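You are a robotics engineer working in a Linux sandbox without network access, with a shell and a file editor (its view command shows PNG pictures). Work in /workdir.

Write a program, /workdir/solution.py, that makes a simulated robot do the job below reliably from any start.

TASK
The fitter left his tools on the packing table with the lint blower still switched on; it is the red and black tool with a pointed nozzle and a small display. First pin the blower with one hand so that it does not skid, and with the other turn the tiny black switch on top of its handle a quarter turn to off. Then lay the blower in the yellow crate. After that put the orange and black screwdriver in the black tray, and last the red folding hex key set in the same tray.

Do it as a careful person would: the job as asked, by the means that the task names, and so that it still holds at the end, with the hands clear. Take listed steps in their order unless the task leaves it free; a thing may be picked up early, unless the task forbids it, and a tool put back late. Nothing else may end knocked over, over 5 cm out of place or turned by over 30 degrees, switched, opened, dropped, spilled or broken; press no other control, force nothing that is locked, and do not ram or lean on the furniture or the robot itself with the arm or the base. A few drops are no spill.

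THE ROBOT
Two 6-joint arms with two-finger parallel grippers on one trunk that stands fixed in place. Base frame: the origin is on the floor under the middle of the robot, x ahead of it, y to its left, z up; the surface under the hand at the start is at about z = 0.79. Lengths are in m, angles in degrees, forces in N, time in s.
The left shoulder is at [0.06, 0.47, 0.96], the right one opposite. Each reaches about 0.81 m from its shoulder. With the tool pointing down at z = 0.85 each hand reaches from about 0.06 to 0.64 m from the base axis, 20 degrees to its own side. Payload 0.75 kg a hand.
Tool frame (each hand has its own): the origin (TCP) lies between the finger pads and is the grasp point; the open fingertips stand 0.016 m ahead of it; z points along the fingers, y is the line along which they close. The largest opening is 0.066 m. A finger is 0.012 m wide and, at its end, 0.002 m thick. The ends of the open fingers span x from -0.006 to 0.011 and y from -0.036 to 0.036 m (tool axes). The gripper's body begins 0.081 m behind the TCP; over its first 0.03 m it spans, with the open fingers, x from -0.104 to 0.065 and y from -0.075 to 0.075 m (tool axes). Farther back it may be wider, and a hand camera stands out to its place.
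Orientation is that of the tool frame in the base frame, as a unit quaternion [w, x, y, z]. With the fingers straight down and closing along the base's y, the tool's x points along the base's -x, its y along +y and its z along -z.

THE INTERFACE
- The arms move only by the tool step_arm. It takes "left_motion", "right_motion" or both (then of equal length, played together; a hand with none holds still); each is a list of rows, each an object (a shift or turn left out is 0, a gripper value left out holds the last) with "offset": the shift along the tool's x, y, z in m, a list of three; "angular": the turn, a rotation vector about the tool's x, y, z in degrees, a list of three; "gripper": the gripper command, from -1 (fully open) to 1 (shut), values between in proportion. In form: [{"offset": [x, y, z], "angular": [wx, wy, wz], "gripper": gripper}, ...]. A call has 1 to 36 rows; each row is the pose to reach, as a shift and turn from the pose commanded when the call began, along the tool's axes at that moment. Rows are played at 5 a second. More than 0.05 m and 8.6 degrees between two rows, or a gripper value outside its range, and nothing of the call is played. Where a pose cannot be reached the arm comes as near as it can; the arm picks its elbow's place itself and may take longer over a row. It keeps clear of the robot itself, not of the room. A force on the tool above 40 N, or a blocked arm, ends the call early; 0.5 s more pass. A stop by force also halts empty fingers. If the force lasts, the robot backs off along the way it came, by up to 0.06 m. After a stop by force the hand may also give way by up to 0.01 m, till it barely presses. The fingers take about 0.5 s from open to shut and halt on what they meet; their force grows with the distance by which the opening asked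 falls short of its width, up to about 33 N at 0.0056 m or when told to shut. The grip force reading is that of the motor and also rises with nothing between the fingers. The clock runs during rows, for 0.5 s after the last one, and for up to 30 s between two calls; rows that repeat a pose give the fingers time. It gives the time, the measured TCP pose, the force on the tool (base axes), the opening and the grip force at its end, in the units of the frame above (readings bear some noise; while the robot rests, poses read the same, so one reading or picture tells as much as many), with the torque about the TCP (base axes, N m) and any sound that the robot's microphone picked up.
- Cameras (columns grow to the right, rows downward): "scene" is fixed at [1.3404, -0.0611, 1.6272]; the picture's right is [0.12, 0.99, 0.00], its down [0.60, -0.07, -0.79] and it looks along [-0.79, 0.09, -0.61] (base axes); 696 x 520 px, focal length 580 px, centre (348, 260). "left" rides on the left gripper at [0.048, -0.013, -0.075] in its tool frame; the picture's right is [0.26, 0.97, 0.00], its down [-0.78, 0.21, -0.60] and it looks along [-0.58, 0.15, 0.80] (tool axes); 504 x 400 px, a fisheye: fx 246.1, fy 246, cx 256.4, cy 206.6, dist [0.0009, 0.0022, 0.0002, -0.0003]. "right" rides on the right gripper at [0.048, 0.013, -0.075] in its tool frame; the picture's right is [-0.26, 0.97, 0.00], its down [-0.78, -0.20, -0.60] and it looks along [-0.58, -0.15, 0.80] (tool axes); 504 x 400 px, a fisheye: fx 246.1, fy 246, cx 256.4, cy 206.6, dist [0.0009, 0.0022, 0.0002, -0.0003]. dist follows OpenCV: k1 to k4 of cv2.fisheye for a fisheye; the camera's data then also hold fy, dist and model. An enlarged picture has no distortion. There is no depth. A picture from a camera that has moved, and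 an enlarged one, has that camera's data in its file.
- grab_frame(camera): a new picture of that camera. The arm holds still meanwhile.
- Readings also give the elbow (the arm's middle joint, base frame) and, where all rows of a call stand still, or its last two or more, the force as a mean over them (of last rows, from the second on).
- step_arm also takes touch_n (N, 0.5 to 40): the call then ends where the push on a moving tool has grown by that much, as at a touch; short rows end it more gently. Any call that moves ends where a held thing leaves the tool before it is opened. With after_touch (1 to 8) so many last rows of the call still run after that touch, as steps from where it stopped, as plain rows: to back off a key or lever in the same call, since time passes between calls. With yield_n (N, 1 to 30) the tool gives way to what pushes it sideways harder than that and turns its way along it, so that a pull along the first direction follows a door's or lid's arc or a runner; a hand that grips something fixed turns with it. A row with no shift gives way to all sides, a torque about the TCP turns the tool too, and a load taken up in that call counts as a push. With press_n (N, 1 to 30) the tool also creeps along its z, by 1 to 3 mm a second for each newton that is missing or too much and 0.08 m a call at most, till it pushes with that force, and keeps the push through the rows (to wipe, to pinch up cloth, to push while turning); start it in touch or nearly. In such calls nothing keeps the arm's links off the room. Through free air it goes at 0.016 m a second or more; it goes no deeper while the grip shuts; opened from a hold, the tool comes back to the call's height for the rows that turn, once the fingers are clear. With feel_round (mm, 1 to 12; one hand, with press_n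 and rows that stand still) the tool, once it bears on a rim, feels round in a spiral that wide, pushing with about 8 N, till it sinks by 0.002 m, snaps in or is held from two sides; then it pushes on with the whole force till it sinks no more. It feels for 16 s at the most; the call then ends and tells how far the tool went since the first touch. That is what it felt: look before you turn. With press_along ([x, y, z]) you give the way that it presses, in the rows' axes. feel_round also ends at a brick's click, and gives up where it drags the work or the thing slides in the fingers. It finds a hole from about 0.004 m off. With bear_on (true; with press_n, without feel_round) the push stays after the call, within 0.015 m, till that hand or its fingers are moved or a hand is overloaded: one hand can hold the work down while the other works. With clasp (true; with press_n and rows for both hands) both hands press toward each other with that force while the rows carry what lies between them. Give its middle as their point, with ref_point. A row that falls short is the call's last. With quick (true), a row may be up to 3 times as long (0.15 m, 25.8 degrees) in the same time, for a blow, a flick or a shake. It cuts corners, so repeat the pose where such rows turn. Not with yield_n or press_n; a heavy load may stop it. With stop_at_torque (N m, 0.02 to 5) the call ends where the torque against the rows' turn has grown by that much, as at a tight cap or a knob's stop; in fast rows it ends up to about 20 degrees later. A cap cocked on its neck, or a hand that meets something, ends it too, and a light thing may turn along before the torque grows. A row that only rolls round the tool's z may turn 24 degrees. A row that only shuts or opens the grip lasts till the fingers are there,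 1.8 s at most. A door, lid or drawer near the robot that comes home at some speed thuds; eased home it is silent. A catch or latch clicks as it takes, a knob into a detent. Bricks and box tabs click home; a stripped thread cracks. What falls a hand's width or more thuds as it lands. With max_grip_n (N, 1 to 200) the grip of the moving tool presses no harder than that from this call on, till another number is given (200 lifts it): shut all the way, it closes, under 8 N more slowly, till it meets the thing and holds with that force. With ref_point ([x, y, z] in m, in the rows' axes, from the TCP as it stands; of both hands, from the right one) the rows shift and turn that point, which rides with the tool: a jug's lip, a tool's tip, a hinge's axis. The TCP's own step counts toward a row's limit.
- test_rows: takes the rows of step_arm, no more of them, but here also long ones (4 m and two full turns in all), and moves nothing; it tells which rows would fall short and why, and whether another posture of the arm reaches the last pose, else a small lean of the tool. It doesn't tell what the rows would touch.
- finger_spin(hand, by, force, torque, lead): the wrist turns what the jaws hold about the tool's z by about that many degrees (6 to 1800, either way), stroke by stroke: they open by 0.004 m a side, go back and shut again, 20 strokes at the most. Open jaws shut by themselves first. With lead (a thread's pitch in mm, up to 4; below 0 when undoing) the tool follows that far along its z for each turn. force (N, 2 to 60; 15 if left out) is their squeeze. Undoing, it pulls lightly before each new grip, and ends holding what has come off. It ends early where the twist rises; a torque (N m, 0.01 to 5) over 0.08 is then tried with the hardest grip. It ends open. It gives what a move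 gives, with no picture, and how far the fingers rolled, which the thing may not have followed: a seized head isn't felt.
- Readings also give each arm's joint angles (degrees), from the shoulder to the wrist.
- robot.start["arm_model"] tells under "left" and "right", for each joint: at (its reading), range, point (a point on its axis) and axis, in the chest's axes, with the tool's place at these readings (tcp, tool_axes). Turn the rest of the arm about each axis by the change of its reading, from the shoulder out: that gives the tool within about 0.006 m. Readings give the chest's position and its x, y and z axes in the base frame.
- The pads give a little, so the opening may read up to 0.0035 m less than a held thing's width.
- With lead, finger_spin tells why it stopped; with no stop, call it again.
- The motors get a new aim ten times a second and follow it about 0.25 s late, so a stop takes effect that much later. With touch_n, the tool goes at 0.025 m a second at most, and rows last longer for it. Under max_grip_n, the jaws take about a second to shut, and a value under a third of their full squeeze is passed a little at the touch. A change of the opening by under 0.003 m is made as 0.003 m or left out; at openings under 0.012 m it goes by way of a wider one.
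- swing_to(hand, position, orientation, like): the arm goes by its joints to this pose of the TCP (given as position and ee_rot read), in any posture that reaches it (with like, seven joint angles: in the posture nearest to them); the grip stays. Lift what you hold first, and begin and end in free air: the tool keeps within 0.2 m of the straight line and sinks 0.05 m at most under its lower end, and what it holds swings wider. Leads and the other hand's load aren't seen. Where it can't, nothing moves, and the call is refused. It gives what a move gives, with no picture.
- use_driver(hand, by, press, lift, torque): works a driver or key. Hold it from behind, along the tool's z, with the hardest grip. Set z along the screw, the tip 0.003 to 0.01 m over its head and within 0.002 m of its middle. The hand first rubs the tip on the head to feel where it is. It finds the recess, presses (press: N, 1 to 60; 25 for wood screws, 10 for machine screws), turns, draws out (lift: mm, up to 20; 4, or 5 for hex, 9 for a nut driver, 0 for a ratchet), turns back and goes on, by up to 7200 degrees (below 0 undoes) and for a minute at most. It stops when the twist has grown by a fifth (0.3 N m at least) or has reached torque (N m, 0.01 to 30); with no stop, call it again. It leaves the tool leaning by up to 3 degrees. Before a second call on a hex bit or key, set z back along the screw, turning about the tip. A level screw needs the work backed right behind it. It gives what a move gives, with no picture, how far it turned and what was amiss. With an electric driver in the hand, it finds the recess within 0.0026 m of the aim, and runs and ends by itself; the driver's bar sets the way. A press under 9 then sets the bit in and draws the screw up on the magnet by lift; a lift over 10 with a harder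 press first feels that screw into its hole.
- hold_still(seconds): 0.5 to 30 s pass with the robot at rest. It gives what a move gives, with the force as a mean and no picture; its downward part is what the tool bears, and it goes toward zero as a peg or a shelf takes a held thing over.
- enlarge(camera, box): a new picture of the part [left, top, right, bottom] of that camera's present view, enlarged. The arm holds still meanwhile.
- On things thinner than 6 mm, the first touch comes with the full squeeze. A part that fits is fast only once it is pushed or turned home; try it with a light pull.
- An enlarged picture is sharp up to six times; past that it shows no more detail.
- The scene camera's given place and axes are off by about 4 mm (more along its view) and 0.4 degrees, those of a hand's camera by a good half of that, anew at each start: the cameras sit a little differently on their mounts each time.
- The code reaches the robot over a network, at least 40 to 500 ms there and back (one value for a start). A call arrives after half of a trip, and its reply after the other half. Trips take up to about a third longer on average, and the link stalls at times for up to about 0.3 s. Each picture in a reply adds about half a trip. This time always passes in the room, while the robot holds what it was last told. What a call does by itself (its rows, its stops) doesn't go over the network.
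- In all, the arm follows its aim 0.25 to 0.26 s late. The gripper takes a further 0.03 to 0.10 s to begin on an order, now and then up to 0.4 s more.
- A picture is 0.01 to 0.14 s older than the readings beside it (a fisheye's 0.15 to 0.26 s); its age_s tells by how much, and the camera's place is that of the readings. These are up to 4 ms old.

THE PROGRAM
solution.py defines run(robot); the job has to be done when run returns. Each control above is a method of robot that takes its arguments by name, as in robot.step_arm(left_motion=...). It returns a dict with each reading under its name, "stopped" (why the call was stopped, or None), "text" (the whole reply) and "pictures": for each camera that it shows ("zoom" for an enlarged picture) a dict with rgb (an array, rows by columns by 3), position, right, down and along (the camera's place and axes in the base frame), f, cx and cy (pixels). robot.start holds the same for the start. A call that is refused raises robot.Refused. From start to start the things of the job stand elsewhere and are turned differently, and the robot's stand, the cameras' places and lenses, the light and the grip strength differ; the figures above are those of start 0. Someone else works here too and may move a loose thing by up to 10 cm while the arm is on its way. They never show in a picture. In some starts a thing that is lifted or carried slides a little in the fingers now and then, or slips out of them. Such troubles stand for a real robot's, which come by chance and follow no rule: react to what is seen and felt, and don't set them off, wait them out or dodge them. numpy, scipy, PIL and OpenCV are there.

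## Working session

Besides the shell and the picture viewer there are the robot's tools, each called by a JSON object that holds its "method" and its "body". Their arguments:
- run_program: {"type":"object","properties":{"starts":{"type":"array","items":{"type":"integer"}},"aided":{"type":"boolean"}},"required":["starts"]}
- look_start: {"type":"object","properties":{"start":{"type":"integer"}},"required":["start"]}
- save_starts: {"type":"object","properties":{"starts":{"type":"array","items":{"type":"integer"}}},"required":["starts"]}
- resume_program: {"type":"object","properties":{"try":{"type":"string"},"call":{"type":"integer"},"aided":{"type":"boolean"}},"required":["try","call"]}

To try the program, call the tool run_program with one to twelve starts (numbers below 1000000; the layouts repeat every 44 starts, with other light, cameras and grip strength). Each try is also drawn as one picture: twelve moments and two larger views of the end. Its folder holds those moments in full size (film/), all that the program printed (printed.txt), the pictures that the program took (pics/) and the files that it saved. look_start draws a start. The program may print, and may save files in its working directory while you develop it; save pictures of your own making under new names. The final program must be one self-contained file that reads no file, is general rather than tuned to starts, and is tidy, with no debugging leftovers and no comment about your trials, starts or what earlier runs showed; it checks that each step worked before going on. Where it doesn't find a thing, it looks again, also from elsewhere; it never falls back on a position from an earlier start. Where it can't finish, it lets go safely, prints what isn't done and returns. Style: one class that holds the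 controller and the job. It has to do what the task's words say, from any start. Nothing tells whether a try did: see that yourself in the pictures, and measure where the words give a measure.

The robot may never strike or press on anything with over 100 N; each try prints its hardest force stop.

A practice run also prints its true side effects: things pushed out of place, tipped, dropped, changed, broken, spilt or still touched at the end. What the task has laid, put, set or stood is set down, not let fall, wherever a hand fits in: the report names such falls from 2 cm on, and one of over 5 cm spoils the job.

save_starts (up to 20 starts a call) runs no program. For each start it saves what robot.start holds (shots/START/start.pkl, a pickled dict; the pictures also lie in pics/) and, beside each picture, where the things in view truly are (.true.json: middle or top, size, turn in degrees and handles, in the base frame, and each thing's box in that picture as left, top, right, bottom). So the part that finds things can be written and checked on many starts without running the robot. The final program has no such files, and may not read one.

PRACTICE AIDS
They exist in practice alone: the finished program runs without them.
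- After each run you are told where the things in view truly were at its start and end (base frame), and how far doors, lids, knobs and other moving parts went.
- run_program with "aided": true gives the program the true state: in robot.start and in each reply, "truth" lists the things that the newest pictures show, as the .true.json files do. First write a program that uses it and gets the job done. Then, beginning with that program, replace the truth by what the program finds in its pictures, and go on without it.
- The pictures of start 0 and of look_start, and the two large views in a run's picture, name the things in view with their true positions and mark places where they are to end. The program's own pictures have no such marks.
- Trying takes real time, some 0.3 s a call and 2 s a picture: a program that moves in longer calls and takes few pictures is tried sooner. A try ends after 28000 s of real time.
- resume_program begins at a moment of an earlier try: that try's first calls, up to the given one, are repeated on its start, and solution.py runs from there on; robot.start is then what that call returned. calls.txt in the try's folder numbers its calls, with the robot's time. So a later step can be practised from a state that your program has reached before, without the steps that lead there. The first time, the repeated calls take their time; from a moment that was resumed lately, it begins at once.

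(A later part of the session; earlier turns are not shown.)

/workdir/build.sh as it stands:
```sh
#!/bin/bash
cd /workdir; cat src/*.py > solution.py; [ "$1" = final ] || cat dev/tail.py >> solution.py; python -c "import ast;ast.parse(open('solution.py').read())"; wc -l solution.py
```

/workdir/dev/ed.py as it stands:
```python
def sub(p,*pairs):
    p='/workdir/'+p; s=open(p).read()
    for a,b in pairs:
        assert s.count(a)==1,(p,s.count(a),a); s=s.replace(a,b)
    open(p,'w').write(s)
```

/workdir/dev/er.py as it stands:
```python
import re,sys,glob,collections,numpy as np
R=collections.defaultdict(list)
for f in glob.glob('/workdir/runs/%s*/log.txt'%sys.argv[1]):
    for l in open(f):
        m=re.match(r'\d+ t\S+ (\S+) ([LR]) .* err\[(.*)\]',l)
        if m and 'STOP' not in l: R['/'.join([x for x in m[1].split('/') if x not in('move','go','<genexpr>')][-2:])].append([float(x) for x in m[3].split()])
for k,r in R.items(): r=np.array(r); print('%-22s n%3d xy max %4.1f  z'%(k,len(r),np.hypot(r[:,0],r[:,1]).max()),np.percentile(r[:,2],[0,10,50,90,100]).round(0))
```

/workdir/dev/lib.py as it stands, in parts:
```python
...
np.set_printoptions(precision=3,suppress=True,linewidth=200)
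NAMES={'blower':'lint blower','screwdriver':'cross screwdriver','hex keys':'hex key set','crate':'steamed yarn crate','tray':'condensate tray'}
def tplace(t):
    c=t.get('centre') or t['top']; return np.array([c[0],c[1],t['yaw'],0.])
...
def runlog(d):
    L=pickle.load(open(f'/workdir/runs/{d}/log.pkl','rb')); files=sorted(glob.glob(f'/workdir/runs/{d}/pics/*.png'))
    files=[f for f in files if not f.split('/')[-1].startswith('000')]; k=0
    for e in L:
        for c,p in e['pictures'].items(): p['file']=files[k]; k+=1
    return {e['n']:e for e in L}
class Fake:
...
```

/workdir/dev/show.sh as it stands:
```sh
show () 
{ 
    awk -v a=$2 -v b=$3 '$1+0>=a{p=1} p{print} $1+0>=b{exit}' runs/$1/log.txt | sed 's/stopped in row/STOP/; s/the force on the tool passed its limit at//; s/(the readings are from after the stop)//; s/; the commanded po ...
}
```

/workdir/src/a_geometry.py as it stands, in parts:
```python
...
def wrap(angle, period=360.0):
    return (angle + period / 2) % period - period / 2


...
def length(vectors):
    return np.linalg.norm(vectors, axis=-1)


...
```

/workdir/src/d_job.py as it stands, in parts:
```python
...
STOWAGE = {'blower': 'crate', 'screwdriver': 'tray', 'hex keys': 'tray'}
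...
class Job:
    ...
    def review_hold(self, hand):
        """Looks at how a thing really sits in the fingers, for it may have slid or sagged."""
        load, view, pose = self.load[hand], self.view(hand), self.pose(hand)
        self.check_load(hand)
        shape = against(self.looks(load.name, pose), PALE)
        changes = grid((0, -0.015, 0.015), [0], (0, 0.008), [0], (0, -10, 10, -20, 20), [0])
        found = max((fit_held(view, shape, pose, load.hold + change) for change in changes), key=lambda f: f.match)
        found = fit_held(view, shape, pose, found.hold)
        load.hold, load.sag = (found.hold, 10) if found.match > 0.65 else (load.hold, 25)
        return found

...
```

View /workdir/dev/m.png

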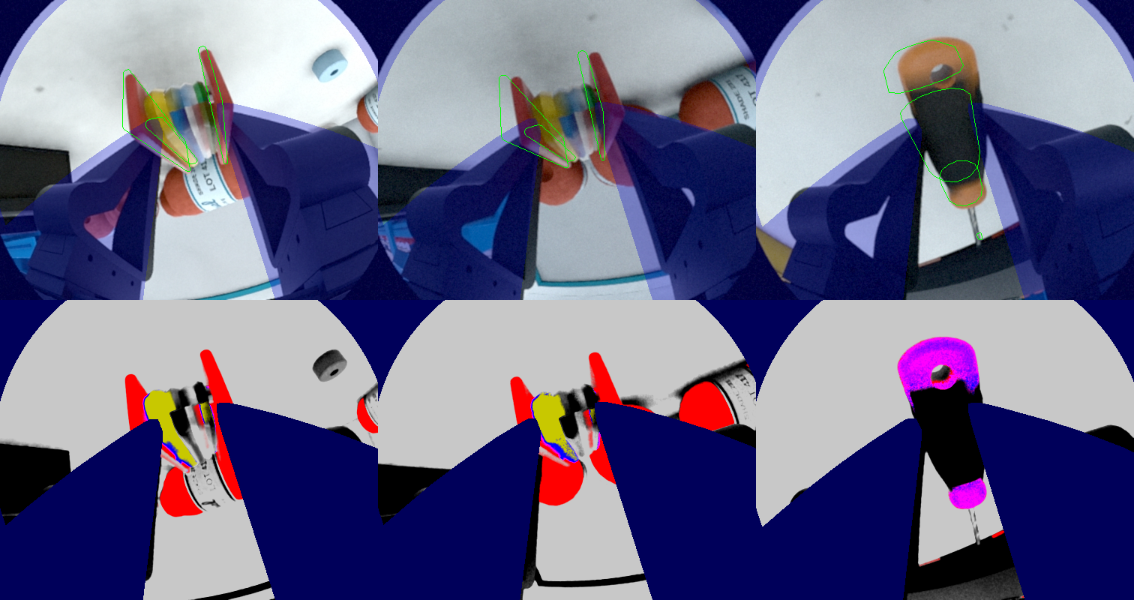

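```bash
cd /workdir; sed -i "s/'hex keys'/'hex key set'/g" src/*.py dev/tail.py dev/lib.py; sed -i 's/found.match > 0.65 else/found.match > 0.7 else/' src/d_job.py; python - <<'E'
import sys; sys.path.insert(0,'dev')
from ed import *
sub('dev/lib.py',("    for e in L:\n","    for e in L:\n        if 'hex keys' in e['places']: e['places']['hex key set']=e['places'].pop('hex keys'); e['load']={h:(n.replace('keys','key set'),x) for h,(n,x) in e['load'].items()}\n"))
E
./build.sh; cat > dev/sum.py <<'E'
# one line per run: end state checks from the truth log
from lib import *; import re
for d in sorted(glob.glob('/workdir/runs/%s*'%sys.argv[1]),key=lambda d:int(d.split('start')[1])):
    L=pickle.load(open(d+'/log.pkl','rb')); t=open(d+'/log.txt').read(); o=d.split('_')[-1][5:]
    first={}; 
    for e in L:
        for k,v in e['truth'].items(): first.setdefault(k,v)
    T=L[-1]['truth']
    if T:
        for k in T:
            if k in first and k not in [NAMES[n] for n in STOWAGE]+['lint blower switch']:
                m=length(tplace(T[k])[:2]-tplace(first[k])[:2])
                if m>.004: o+=' MOVED %s %.0f'%(k[-5:],m*1000)
        # blower's skid while switching
        E=[e for e in L if 'turn_switch' in e['where']]; a=[e for e in L if e['n']==E[0]['n']-1][0]; b=[e for e in L if e['n']>E[-1]['n'] and e['pictures']][0]
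        s=tplace(b['truth']['lint blower'])-tplace(a['truth']['lint blower']); o+=' skid %.0f/%.0f sw%.0f'%(1000*length(s[:2]),wrap(s[2]),T['lint blower switch']['now'])
    o+=' w'+','.join(re.findall(r'turn_switch L 18 .* w(\S+)/',t))
    o+=' pin'+','.join(re.findall(r'check_pin (\S.*)',t)[-1:])
    o+=' mk'+','.join(re.findall(r'read_switch #\d+ (?:c\S+ a)?(\w+)',t))
    M=[float(x) for x in re.findall(r'recognise .* m(\d\.\d+)',t)]; o+=' m%.2f'%min(M)+' none%d'%len(re.findall('recognise .*None',t))
    o+=' hold%.2f'%min(float(x) for x in re.findall(r'review_hold \S+ m(\S+)',t))
    o+=' stops%d'%len(re.findall('STOP the force',t))+' mv%d'%len(re.findall(r'arrange/pick/rise',t))
    print(o)
E
```

```text
1263 solution.py
```

{"method": "run_program", "body": {"starts": [4,5,7,8,9,11,12,13,19,20,39,42], "aided": true}}

```text
start 4: the program ran to its end; ended at 224 s after 129 calls; force stops 0; side effects: none; picture: runs/011_start4/film.png
truly, at the start (base frame, m): lint blower middle [0.419, -0.025, 0.807], turned -103.0 degrees; lint blower switch middle [0.437, 0.056, 0.835], turned to 90.0 degrees (shut 0.0, open 90.0); steamed yarn crate top [0.45, 0.311, 0.794], turned -174.0 degrees; cross screwdriver middle [0.316, -0.302, 0.805], turned -54.0 degrees; condensate tray top [0.463, -0.53, 0.794], turned -173.0 degrees; hex key set middle [0.485, -0.312, 0.804], turned 31.0 degrees; steamed yarn crate middle [0.45, 0.311, 0.84], turned -174.0 degrees; condensate tray middle [0.463, -0.53, 0.82], turned -173.0 degrees
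truly, at the end (base frame, m): lint blower middle [0.499, 0.336, 0.811], turned 21.0 degrees; lint blower switch middle [0.422, 0.306, 0.839], turned to 0.0 degrees (shut 0.0, open 90.0); steamed yarn crate top [0.45, 0.311, 0.794], turned -174.0 degrees; cross screwdriver middle [0.468, -0.562, 0.809], turned -158.0 degrees; condensate tray top [0.465, -0.529, 0.794], turned -173.0 degrees; hex key set middle [0.431, -0.502, 0.808], turned 23.0 degrees; steamed yarn crate middle [0.45, 0.311, 0.84], turned -174.0 degrees
truly, parts that move: lint blower switch turns from 0 (shut) to 90 (open) degrees: 90 at the start, -0 to 90 on the way, 0 at the end
Done.
t224

start 5: the program ran to its end; ended at 238 s after 142 calls; force stops 0; side effects: none; picture: runs/011_start5/film.png
truly, at the start (base frame, m): lint blower middle [0.433, 0.068, 0.807], turned -141.0 degrees; lint blower switch middle [0.497, 0.12, 0.835], turned to 90.0 degrees (shut 0.0, open 90.0); steamed yarn crate top [0.435, 0.529, 0.794], turned -57.0 degrees; cross screwdriver middle [0.324, -0.294, 0.805], turned -126.0 degrees; condensate tray top [0.591, -0.357, 0.794], turned 19.0 degrees; hex key set middle [0.632, -0.078, 0.804], turned 57.0 degrees; condensate tray middle [0.591, -0.357, 0.82], turned 19.0 degrees
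truly, at the end (base frame, m): lint blower middle [0.457, 0.543, 0.811], turned 108.0 degrees; lint blower switch middle [0.483, 0.465, 0.839], turned to 0.0 degrees (shut 0.0, open 90.0); steamed yarn crate top [0.435, 0.529, 0.794], turned -57.0 degrees; cross screwdriver middle [0.58, -0.327, 0.809], turned -178.0 degrees; condensate tray top [0.592, -0.357, 0.794], turned 19.0 degrees; hex key set middle [0.566, -0.385, 0.808], turned 3.0 degrees
truly, parts that move: lint blower switch turns from 0 (shut) to 90 (open) degrees: 90 at the start, -0 to 90 on the way, 0 at the end
Done.
t238

start 7: the program ran to its end; ended at 337 s after 159 calls; force stops 0; side effects: none; picture: runs/011_start7/film.png
truly, at the start (base frame, m): lint blower middle [0.412, -0.029, 0.807], turned -54.0 degrees; lint blower switch middle [0.363, 0.037, 0.835], turned to 90.0 degrees (shut 0.0, open 90.0); steamed yarn crate top [0.495, 0.4, 0.794], turned 151.0 degrees; cross screwdriver middle [0.309, -0.4, 0.805], turned 92.0 degrees; condensate tray top [0.579, -0.542, 0.794], turned 46.0 degrees; hex key set middle [0.573, -0.252, 0.804], turned 165.0 degrees
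truly, at the end (base frame, m): lint blower middle [0.524, 0.412, 0.811], turned -15.0 degrees; lint blower switch middle [0.444, 0.433, 0.839], turned to 0.0 degrees (shut 0.0, open 90.0); steamed yarn crate top [0.495, 0.4, 0.794], turned 151.0 degrees; cross screwdriver middle [0.554, -0.517, 0.809], turned 62.0 degrees; condensate tray top [0.58, -0.542, 0.794], turned 46.0 degrees; hex key set middle [0.619, -0.529, 0.808], turned 75.0 degrees
truly, parts that move: lint blower switch turns from 0 (shut) to 90 (open) degrees: 90 at the start, -0 to 90 on the way, 0 at the end
Trying again: the blower is somewhere else now.
Trying again: the blower slipped out of the left hand.
Trying again: the screwdriver slipped out of the right hand.
Done.
t337

start 8: the program ran to its end; ended at 293 s after 168 calls; force stops 0; side effects: none; picture: runs/011_start8/film.png
truly, at the start (base frame, m): lint blower middle [0.428, -0.241, 0.807], turned -82.0 degrees; lint blower switch middle [0.417, -0.159, 0.835], turned to 90.0 degrees (shut 0.0, open 90.0); steamed yarn crate top [0.469, 0.281, 0.794], turned 148.0 degrees; cross screwdriver middle [0.306, -0.539, 0.805], turned 113.0 degrees; condensate tray top [0.527, -0.575, 0.794], turned -89.0 degrees; hex key set middle [0.623, -0.281, 0.804], turned -114.0 degrees; steamed yarn crate middle [0.469, 0.281, 0.84], turned 148.0 degrees
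truly, at the end (base frame, m): lint blower middle [0.499, 0.289, 0.811], turned -17.0 degrees; lint blower switch middle [0.42, 0.313, 0.839], turned to 0.0 degrees (shut 0.0, open 90.0); steamed yarn crate top [0.469, 0.281, 0.794], turned 148.0 degrees; cross screwdriver middle [0.492, -0.575, 0.809], turned 107.0 degrees; condensate tray top [0.528, -0.575, 0.794], turned -88.0 degrees; hex key set middle [0.554, -0.54, 0.808], turned 109.0 degrees; steamed yarn crate middle [0.469, 0.281, 0.84], turned 148.0 degrees
truly, parts that move: lint blower switch turns from 0 (shut) to 90 (open) degrees: 90 at the start, -0 to 90 on the way, 0 at the end
Trying again: the blower is somewhere else now.
Trying again: the fingers did not close on the blower as they should.
Done.
t293

start 9: the program ran to its end; ended at 206 s after 83 calls; force stops 1, the hardest at 46 N; side effects: set crate was pushed out of place; picture: runs/011_start9/film.png
truly, at the start (base frame, m): lint blower middle [0.513, 0.071, 0.807], turned -94.0 degrees; lint blower switch middle [0.519, 0.154, 0.835], turned to 90.0 degrees (shut 0.0, open 90.0); steamed yarn crate top [0.403, 0.515, 0.794], turned -89.0 degrees; cross screwdriver middle [0.364, -0.103, 0.805], turned -86.0 degrees; condensate tray top [0.493, -0.448, 0.794], turned -174.0 degrees; hex key set middle [0.675, -0.184, 0.804], turned -162.0 degrees; condensate tray middle [0.493, -0.448, 0.82], turned -174.0 degrees
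truly, at the end (base frame, m): lint blower middle [0.45, 0.192, 0.818], turned 99.0 degrees; lint blower switch middle [0.458, 0.106, 0.806], turned to 0.4 degrees (shut 0.0, open 90.0); steamed yarn crate top [0.351, 0.65, 0.794], turned -80.0 degrees; cross screwdriver middle [0.364, -0.103, 0.805], turned -86.0 degrees; condensate tray top [0.493, -0.448, 0.794], turned -174.0 degrees; hex key set middle [0.675, -0.184, 0.804], turned -162.0 degrees
truly, parts that move: lint blower switch turns from 0 (shut) to 90 (open) degrees: 90 at the start, -0 to 90 on the way, 0.4 at the end
Trying again: the left hand was held up.
Trying again: the blower did not come down.
Trying again: the blower did not come down.
Trying again: the blower did not come down.
Trying again: the blower did not come down.
Trying again: the blower did not come down.
Trying again: the blower did not come down.
Not done: put the blower in the crate, put the screwdriver in the tray, put the hex key set in the tray.
t206

start 11: the program ran to its end; ended at 620 s after 324 calls; force stops 0; side effects: cross screwdriver was let fall 4 cm into its place; picture: runs/011_start11/film.png
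truly, at the start (base frame, m): lint blower middle [0.509, -0.157, 0.807], turned -116.0 degrees; lint blower switch middle [0.544, -0.083, 0.835], turned to 90.0 degrees (shut 0.0, open 90.0); steamed yarn crate top [0.381, 0.302, 0.794], turned 80.0 degrees; cross screwdriver middle [0.279, -0.517, 0.805], turned -106.0 degrees; condensate tray top [0.593, -0.466, 0.794], turned 69.0 degrees; hex key set middle [0.661, -0.228, 0.804], turned 160.0 degrees; steamed yarn crate middle [0.381, 0.302, 0.84], turned 80.0 degrees; condensate tray middle [0.593, -0.466, 0.82], turned 69.0 degrees
truly, at the end (base frame, m): lint blower middle [0.399, 0.282, 0.811], turned -87.0 degrees; lint blower switch middle [0.395, 0.364, 0.839], turned to 0.0 degrees (shut 0.0, open 90.0); steamed yarn crate top [0.381, 0.302, 0.794], turned 80.0 degrees; cross screwdriver middle [0.419, -0.477, 0.84], turned 159.0 degrees; condensate tray top [0.594, -0.466, 0.794], turned 69.0 degrees; hex key set middle [0.661, -0.228, 0.804], turned 160.0 degrees; steamed yarn crate middle [0.381, 0.302, 0.84], turned 80.0 degrees
truly, parts that move: lint blower switch turns from 0 (shut) to 90 (open) degrees: 90 at the start, -0 to 90 on the way, 0 at the end
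Trying again: the fingers did not close on the blower as they should.
Trying again: the blower slipped out of the left hand.
Trying again: the screwdriver slipped out of the right hand.
Trying again: the screwdriver is nowhere to be seen.
Trying again: the screwdriver is nowhere to be seen.
Trying again: the screwdriver is nowhere to be seen.
Trying again: the screwdriver is nowhere to be seen.
Trying again: the screwdriver is nowhere to be seen.
Trying again: the screwdriver is nowhere to be seen.
Not done: put the screwdriver in the tray, put the hex key set in the tray.
t620

start 12: the program ran to its end; ended at 281 s after 150 calls; force stops 0; side effects: none; picture: runs/011_start12/film.png
truly, at the start (base frame, m): lint blower middle [0.523, -0.142, 0.807], turned -83.0 degrees; lint blower switch middle [0.512, -0.06, 0.835], turned to 90.0 degrees (shut 0.0, open 90.0); steamed yarn crate top [0.466, 0.302, 0.794], turned 60.0 degrees; cross screwdriver middle [0.327, -0.42, 0.805], turned 65.0 degrees; condensate tray top [0.635, -0.604, 0.794], turned 171.0 degrees; hex key set middle [0.649, -0.372, 0.804], turned 11.0 degrees; steamed yarn crate middle [0.466, 0.302, 0.84], turned 60.0 degrees
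truly, at the end (base frame, m): lint blower middle [0.483, 0.268, 0.811], turned -107.0 degrees; lint blower switch middle [0.507, 0.347, 0.839], turned to 0.0 degrees (shut 0.0, open 90.0); steamed yarn crate top [0.466, 0.302, 0.794], turned 60.0 degrees; cross screwdriver middle [0.643, -0.571, 0.809], turned 5.0 degrees; condensate tray top [0.636, -0.604, 0.794], turned 171.0 degrees; hex key set middle [0.676, -0.629, 0.808], turned -9.0 degrees; steamed yarn crate middle [0.466, 0.302, 0.84], turned 60.0 degrees
truly, parts that move: lint blower switch turns from 0 (shut) to 90 (open) degrees: 90 at the start, -0 to 90 on the way, 0 at the end
Trying again: the blower is somewhere else now.
Done.
t281

start 13: the program ran to its end; ended at 341 s after 200 calls; force stops 0; side effects: none; picture: runs/011_start13/film.png
truly, at the start (base frame, m): lint blower middle [0.505, -0.118, 0.807], turned -103.0 degrees; lint blower switch middle [0.524, -0.037, 0.835], turned to 90.0 degrees (shut 0.0, open 90.0); steamed yarn crate top [0.448, 0.282, 0.794], turned -136.0 degrees; cross screwdriver middle [0.367, -0.326, 0.805], turned -173.0 degrees; condensate tray top [0.52, -0.594, 0.794], turned 46.0 degrees; hex key set middle [0.579, -0.357, 0.804], turned 1.0 degrees; steamed yarn crate middle [0.448, 0.282, 0.84], turned -136.0 degrees
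truly, at the end (base frame, m): lint blower middle [0.459, 0.252, 0.811], turned 28.0 degrees; lint blower switch middle [0.386, 0.213, 0.839], turned to 0.0 degrees (shut 0.0, open 90.0); steamed yarn crate top [0.448, 0.282, 0.794], turned -136.0 degrees; cross screwdriver middle [0.496, -0.571, 0.809], turned 62.0 degrees; condensate tray top [0.521, -0.595, 0.794], turned 46.0 degrees; hex key set middle [0.564, -0.588, 0.808], turned -118.0 degrees; steamed yarn crate middle [0.448, 0.282, 0.84], turned -136.0 degrees
truly, parts that move: lint blower switch turns from 0 (shut) to 90 (open) degrees: 90 at the start, 0 to 90 on the way, 0 at the end
Trying again: the blower is somewhere else now.
Trying again: the fingers did not close on the blower as they should.
Trying again: the fingers did not close on the blower as they should.
Trying again: the fingers did not close on the blower as they should.
Trying again: the fingers did not close on the blower as they should.
Done.
t341

start 19: the program ran to its end; ended at 321 s after 170 calls; force stops 0; side effects: none; picture: runs/011_start19/film.png
truly, at the start (base frame, m): lint blower middle [0.404, 0.226, 0.807], turned -163.0 degrees; lint blower switch middle [0.483, 0.25, 0.835], turned to 90.0 degrees (shut 0.0, open 90.0); steamed yarn crate top [0.467, 0.579, 0.794], turned -38.0 degrees; cross screwdriver middle [0.282, -0.23, 0.805], turned -45.0 degrees; condensate tray top [0.528, -0.137, 0.794], turned 4.0 degrees; hex key set middle [0.507, 0.024, 0.804], turned 157.0 degrees; condensate tray middle [0.528, -0.137, 0.82], turned 4.0 degrees; wax ring middle [0.65, 0.109, 0.798], turned -90.0 degrees; steamed yarn crate middle [0.467, 0.579, 0.84], turned -38.0 degrees
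truly, at the end (base frame, m): lint blower middle [0.495, 0.579, 0.811], turned -24.0 degrees; lint blower switch middle [0.42, 0.613, 0.839], turned to 0.0 degrees (shut 0.0, open 90.0); steamed yarn crate top [0.467, 0.579, 0.794], turned -38.0 degrees; cross screwdriver middle [0.532, -0.169, 0.809], turned -11.0 degrees; condensate tray top [0.529, -0.137, 0.794], turned 4.0 degrees; hex key set middle [0.507, 0.024, 0.804], turned 157.0 degrees
truly, parts that move: lint blower switch turns from 0 (shut) to 90 (open) degrees: 90 at the start, -0 to 90 on the way, 0 at the end
Trying again: the right hand does not see the screwdriver lying still.
Trying again: the right hand does not see the screwdriver lying still.
Trying again: the right hand does not see the screwdriver lying still.
Trying again: the right hand does not see the screwdriver lying still.
Trying again: the right hand does not see the screwdriver lying still.
Trying again: the right hand does not see the screwdriver lying still.
Not done: put the screwdriver in the tray, put the hex key set in the tray.
t321

start 20: the program ran to its end; ended at 421 s after 203 calls; force stops 0; side effects: none; picture: runs/011_start20/film.png
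truly, at the start (base frame, m): lint blower middle [0.453, -0.105, 0.807], turned -161.0 degrees; lint blower switch middle [0.532, -0.079, 0.835], turned to 90.0 degrees (shut 0.0, open 90.0); steamed yarn crate top [0.54, 0.193, 0.794], turned -169.0 degrees; cross screwdriver middle [0.284, -0.57, 0.805], turned 96.0 degrees; condensate tray top [0.641, -0.574, 0.794], turned -169.0 degrees; hex key set middle [0.668, -0.374, 0.804], turned -59.0 degrees; steamed yarn crate middle [0.54, 0.193, 0.84], turned -169.0 degrees; condensate tray middle [0.641, -0.574, 0.82], turned -169.0 degrees
truly, at the end (base frame, m): lint blower middle [0.523, 0.213, 0.811], turned 26.0 degrees; lint blower switch middle [0.449, 0.177, 0.839], turned to 0.0 degrees (shut 0.0, open 90.0); steamed yarn crate top [0.548, 0.195, 0.794], turned -168.0 degrees; cross screwdriver middle [0.636, -0.54, 0.809], turned 25.0 degrees; condensate tray top [0.642, -0.574, 0.794], turned -169.0 degrees; hex key set middle [0.685, -0.588, 0.808], turned -5.0 degrees
truly, parts that move: lint blower switch turns from 0 (shut) to 90 (open) degrees: 90 at the start, -0 to 90 on the way, 0 at the end
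Trying again: the blower is somewhere else now.
Trying again: the fingers did not close on the blower as they should.
Trying again: the blower slipped out of the left hand.
Trying again: the blower slipped out of the left hand.
Trying again: the hex key set slipped out of the right hand.
Done.
t421

start 39: the program ran to its end; ended at 465 s after 215 calls; force stops 3, the hardest at 40 N; side effects: none; picture: runs/011_start39/film.png
truly, at the start (base frame, m): lint blower middle [0.431, -0.067, 0.807], turned -156.0 degrees; lint blower switch middle [0.506, -0.034, 0.835], turned to 90.0 degrees (shut 0.0, open 90.0); steamed yarn crate top [0.454, 0.416, 0.794], turned -51.0 degrees; cross screwdriver middle [0.338, -0.294, 0.805], turned 146.0 degrees; condensate tray top [0.629, -0.435, 0.794], turned -80.0 degrees; hex key set middle [0.669, -0.149, 0.804], turned -44.0 degrees; condensate tray middle [0.629, -0.435, 0.82], turned -80.0 degrees
truly, at the end (base frame, m): lint blower middle [0.49, 0.423, 0.811], turned -36.0 degrees; lint blower switch middle [0.424, 0.471, 0.839], turned to 0.0 degrees (shut 0.0, open 90.0); steamed yarn crate top [0.454, 0.416, 0.794], turned -51.0 degrees; cross screwdriver middle [0.589, -0.431, 0.809], turned -96.0 degrees; condensate tray top [0.631, -0.435, 0.794], turned -80.0 degrees; hex key set middle [0.65, -0.467, 0.808], turned 84.0 degrees; steamed yarn crate middle [0.454, 0.416, 0.84], turned -51.0 degrees
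truly, parts that move: lint blower switch turns from 0 (shut) to 90 (open) degrees: 90 at the start, -0 to 90 on the way, 0 at the end
Trying again: the blower is somewhere else now.
Trying again: the blower is somewhere else now.
Trying again: there is no way to get at the hex key set.
Trying again: the right hand does not see the tray lying still.
Done.
t465

start 42: the program ran to its end; ended at 355 s after 185 calls; force stops 0; side effects: none; picture: runs/011_start42/film.png
truly, at the start (base frame, m): lint blower middle [0.439, 0.146, 0.807], turned -116.0 degrees; lint blower switch middle [0.474, 0.221, 0.835], turned to 90.0 degrees (shut 0.0, open 90.0); steamed yarn crate top [0.487, 0.538, 0.794], turned -3.0 degrees; cross screwdriver middle [0.269, -0.087, 0.805], turned -117.0 degrees; condensate tray top [0.533, -0.222, 0.794], turned -96.0 degrees; hex key set middle [0.604, 0.031, 0.804], turned 92.0 degrees; condensate tray middle [0.533, -0.222, 0.82], turned -96.0 degrees
truly, at the end (base frame, m): lint blower middle [0.469, 0.513, 0.811], turned -19.0 degrees; lint blower switch middle [0.391, 0.539, 0.839], turned to 0.0 degrees (shut 0.0, open 90.0); cross screwdriver middle [0.5, -0.22, 0.809], turned 97.0 degrees; condensate tray top [0.534, -0.222, 0.794], turned -96.0 degrees; hex key set middle [0.604, 0.031, 0.804], turned 92.0 degrees
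truly, parts that move: lint blower switch turns from 0 (shut) to 90 (open) degrees: 90 at the start, -0 to 90 on the way, 0 at the end
Trying again: the blower is somewhere else now.
Trying again: the left hand does not see the hex key set lying still.
Trying again: the left hand does not see the hex key set lying still.
Trying again: the left hand does not see the hex key set lying still.
Trying again: the left hand does not see the hex key set lying still.
Trying again: the left hand does not see the hex key set lying still.
Trying again: the left hand does not see the hex key set lying still.
Not done: put the hex key set in the tray.
t355
```

```bash
cd /workdir; . dev/show.sh; n=$(grep -m1 "stow/pick/settle" runs/011_start9/log.txt | cut -d' ' -f1); show 011_start9 $n $((n+14)) | sed 's/stow.//' | cut -c1-150; echo; grep -B6 -m1 "does not see" runs/011_start19/log.txt | cut -c1-150; grep -A9 -m1 "does not see" runs/011_start19/log.txt | tail -6 | cut -c1-150; echo; grep -B8 -m1 "does not see" runs/011_start42/log.txt | cut -c1-150
```

```text
56 t128.5 pick/settle/move L 10 [521 134 811][-10 2 -98] F[4 -2 5] Tz-0.08 w62.0/0  err[-0.4 -1.6 3.3]
57 t130.1 pick/set_fingers L 2 [520 134 810][-10 2 -98] F[-6 4 4] Tz0.00 w37.8/22 
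58 t132.6 pick/rise/go/move L 7 [515 138 829][-9 4 -98] F[0 0 -13] Tz0.03 w37.8/22  err[-5.8 4.7 -16.6]
   review_hold #59 m0.82 hold[-60 0 26][0 -22 0] truetilt 8
60 t143.2 carry/travel/move L 32 [420 470 995][19 -11 69] F[-3 3 -4] Tz-0.12 w38.0/22 STOP  46  stops so far: 1, the hardest at 46 N err[11.1 -10.8 47
!! the left hand was held up
61 t150.4 recover/put_aside/carry/travel/move L 30 [440 136 852][-22 -0 -91] F[2 -1 5] Tz-0.17 w38.0/22  stops so far: 1, the hardest at 46 N err[0.1 
62 t152.4 recover/put_aside/set_down/go/move L 5 [439 137 836][-22 -0 -91] F[2 -2 9] Tz-0.26 w37.8/22  stops so far: 1, the hardest at 46 N err[-1.1 -
63 t155.2 recover/put_aside/set_down/move L 9 [444 132 836][-25 -2 -90] F[-13 8 32] Tz-0.14 w37.8/22  stops so far: 1, the hardest at 46 N err[4.1 -8.
!! the blower did not come down
64 t158.3 recover/put_aside/carry/travel/move L 10 [439 141 840][-22 0 -90] F[2 -1 2] Tz-0.17 w37.8/22  stops so far: 1, the hardest at 46 N err[-1.3 
65 t160.1 recover/put_aside/set_down/go/move L 4 [440 140 836][-22 0 -90] F[-4 3 7] Tz-0.12 w37.8/22  stops so far: 1, the hardest at 46 N err[-0.1 -0
66 t162.8 recover/put_aside/set_down/move L 9 [448 131 836][-25 -2 -90] F[-0 1 31] Tz0.02 w37.8/22  stops so far: 1, the hardest at 46 N err[7.9 -8.8 
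!! the blower did not come down
67 t166.2 recover/put_aside/carry/travel/move L 11 [441 139 842][-22 -0 -90] F[3 -2 5] Tz-0.21 w37.8/22  stops so far: 1, the hardest at 46 N err[1.1 
68 t167.9 recover/put_aside/set_down/go/move L 4 [440 139 836][-23 -0 -90] F[7 -4 12] Tz-0.22 w37.8/22  stops so far: 1, the hardest at 46 N err[0.3 -
69 t170.7 recover/put_aside/set_down/move L 9 [447 132 835][-25 -3 -90] F[-6 4 31] Tz-0.10 w37.8/22  stops so far: 1, the hardest at 46 N err[6.9 -7.7
!! the blower did not come down
70 t173.8 recover/put_aside/carry/travel/move L 10 [438 143 840][-22 1 -90] F[1 -1 2] Tz-0.17 w37.8/22  stops so far: 1, the hardest at 46 N err[-1.5 

114 t222.9 stow/set_down/move R 8 [476 -158 815][0 -1 -8] F[0 -0 11] Tz-0.04 w31.9/29  err[1.0 1.6 6.9]
115 t224.2 stow/set_down/set_fingers R 2 [475 -158 810][0 -1 -8] F[6 4 8] Tz-0.07 w42.2/1 
116 t227.1 stow/set_down/rise/go/move R 11 [475 -158 918][-0 -0 -8] F[-2 -1 -8] Tz-0.01 w42.0/0  err[0.0 -0.3 -2.7]
117 t228.3 stow/set_down/set_fingers R 2 [476 -158 919][-0 -0 -8] F[4 2 -7] Tz-0.03 w65.9/0 
   recognise #118 screwdriver None
   recognise #120 screwdriver None
!! the right hand does not see the screwdriver lying still
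   recognise #124 tray [526.9 -133.7 6.2 -4.1] tilt[-2.6 -0.8] m0.99 v0.72 err[-2.1 3.3 2.2]
   plan_transfer right screwdriver 12.2 [-55 0 21][0 -8 0]
125 t242.4 stow/pick/approach/travel/move R 11 [462 -168 919][-1 -7 -9] F[-14 -12 -2] Tz0.10 w56.0/0  err[-0.8 -1.6 -2.8]
   recognise #126 screwdriver None
   recognise #128 screwdriver None
!! the right hand does not see the screwdriver lying still

   plan_transfer left hex key set 17.2 [20 0 22][-15 34 204]
   plan_transfer right hex key set 1000.0 
111 t194.4 stow/arrange/pick/park/travel/move R 13 [150 -239 1078][-5 2 68] F[1 -0 -8] Tz0.00 w66.0/0  err[-0.3 1.3 -2.3]
112 t198.0 stow/arrange/pick/approach/travel/move L 15 [569 133 909][-38 -23 -63] F[-16 8 2] Tz-0.33 w59.8/0  err[0.3 0.7 3.9]
   recognise #113 hex key set [614.4 34.5 93.0 -2.6] tilt[-1.1 1.7] m0.72 v1.00 err[10.4 3.5 1.0]
114 t201.4 stow/arrange/pick/approach/go/move L 8 [595 84 846][-38 -20 -63] F[-22 12 3] Tz0.26 w59.8/0  err[-2.5 -0.1 1.0]
   recognise #115 hex key set None
   recognise #117 hex key set None
!! the left hand does not see the hex key set lying still
```

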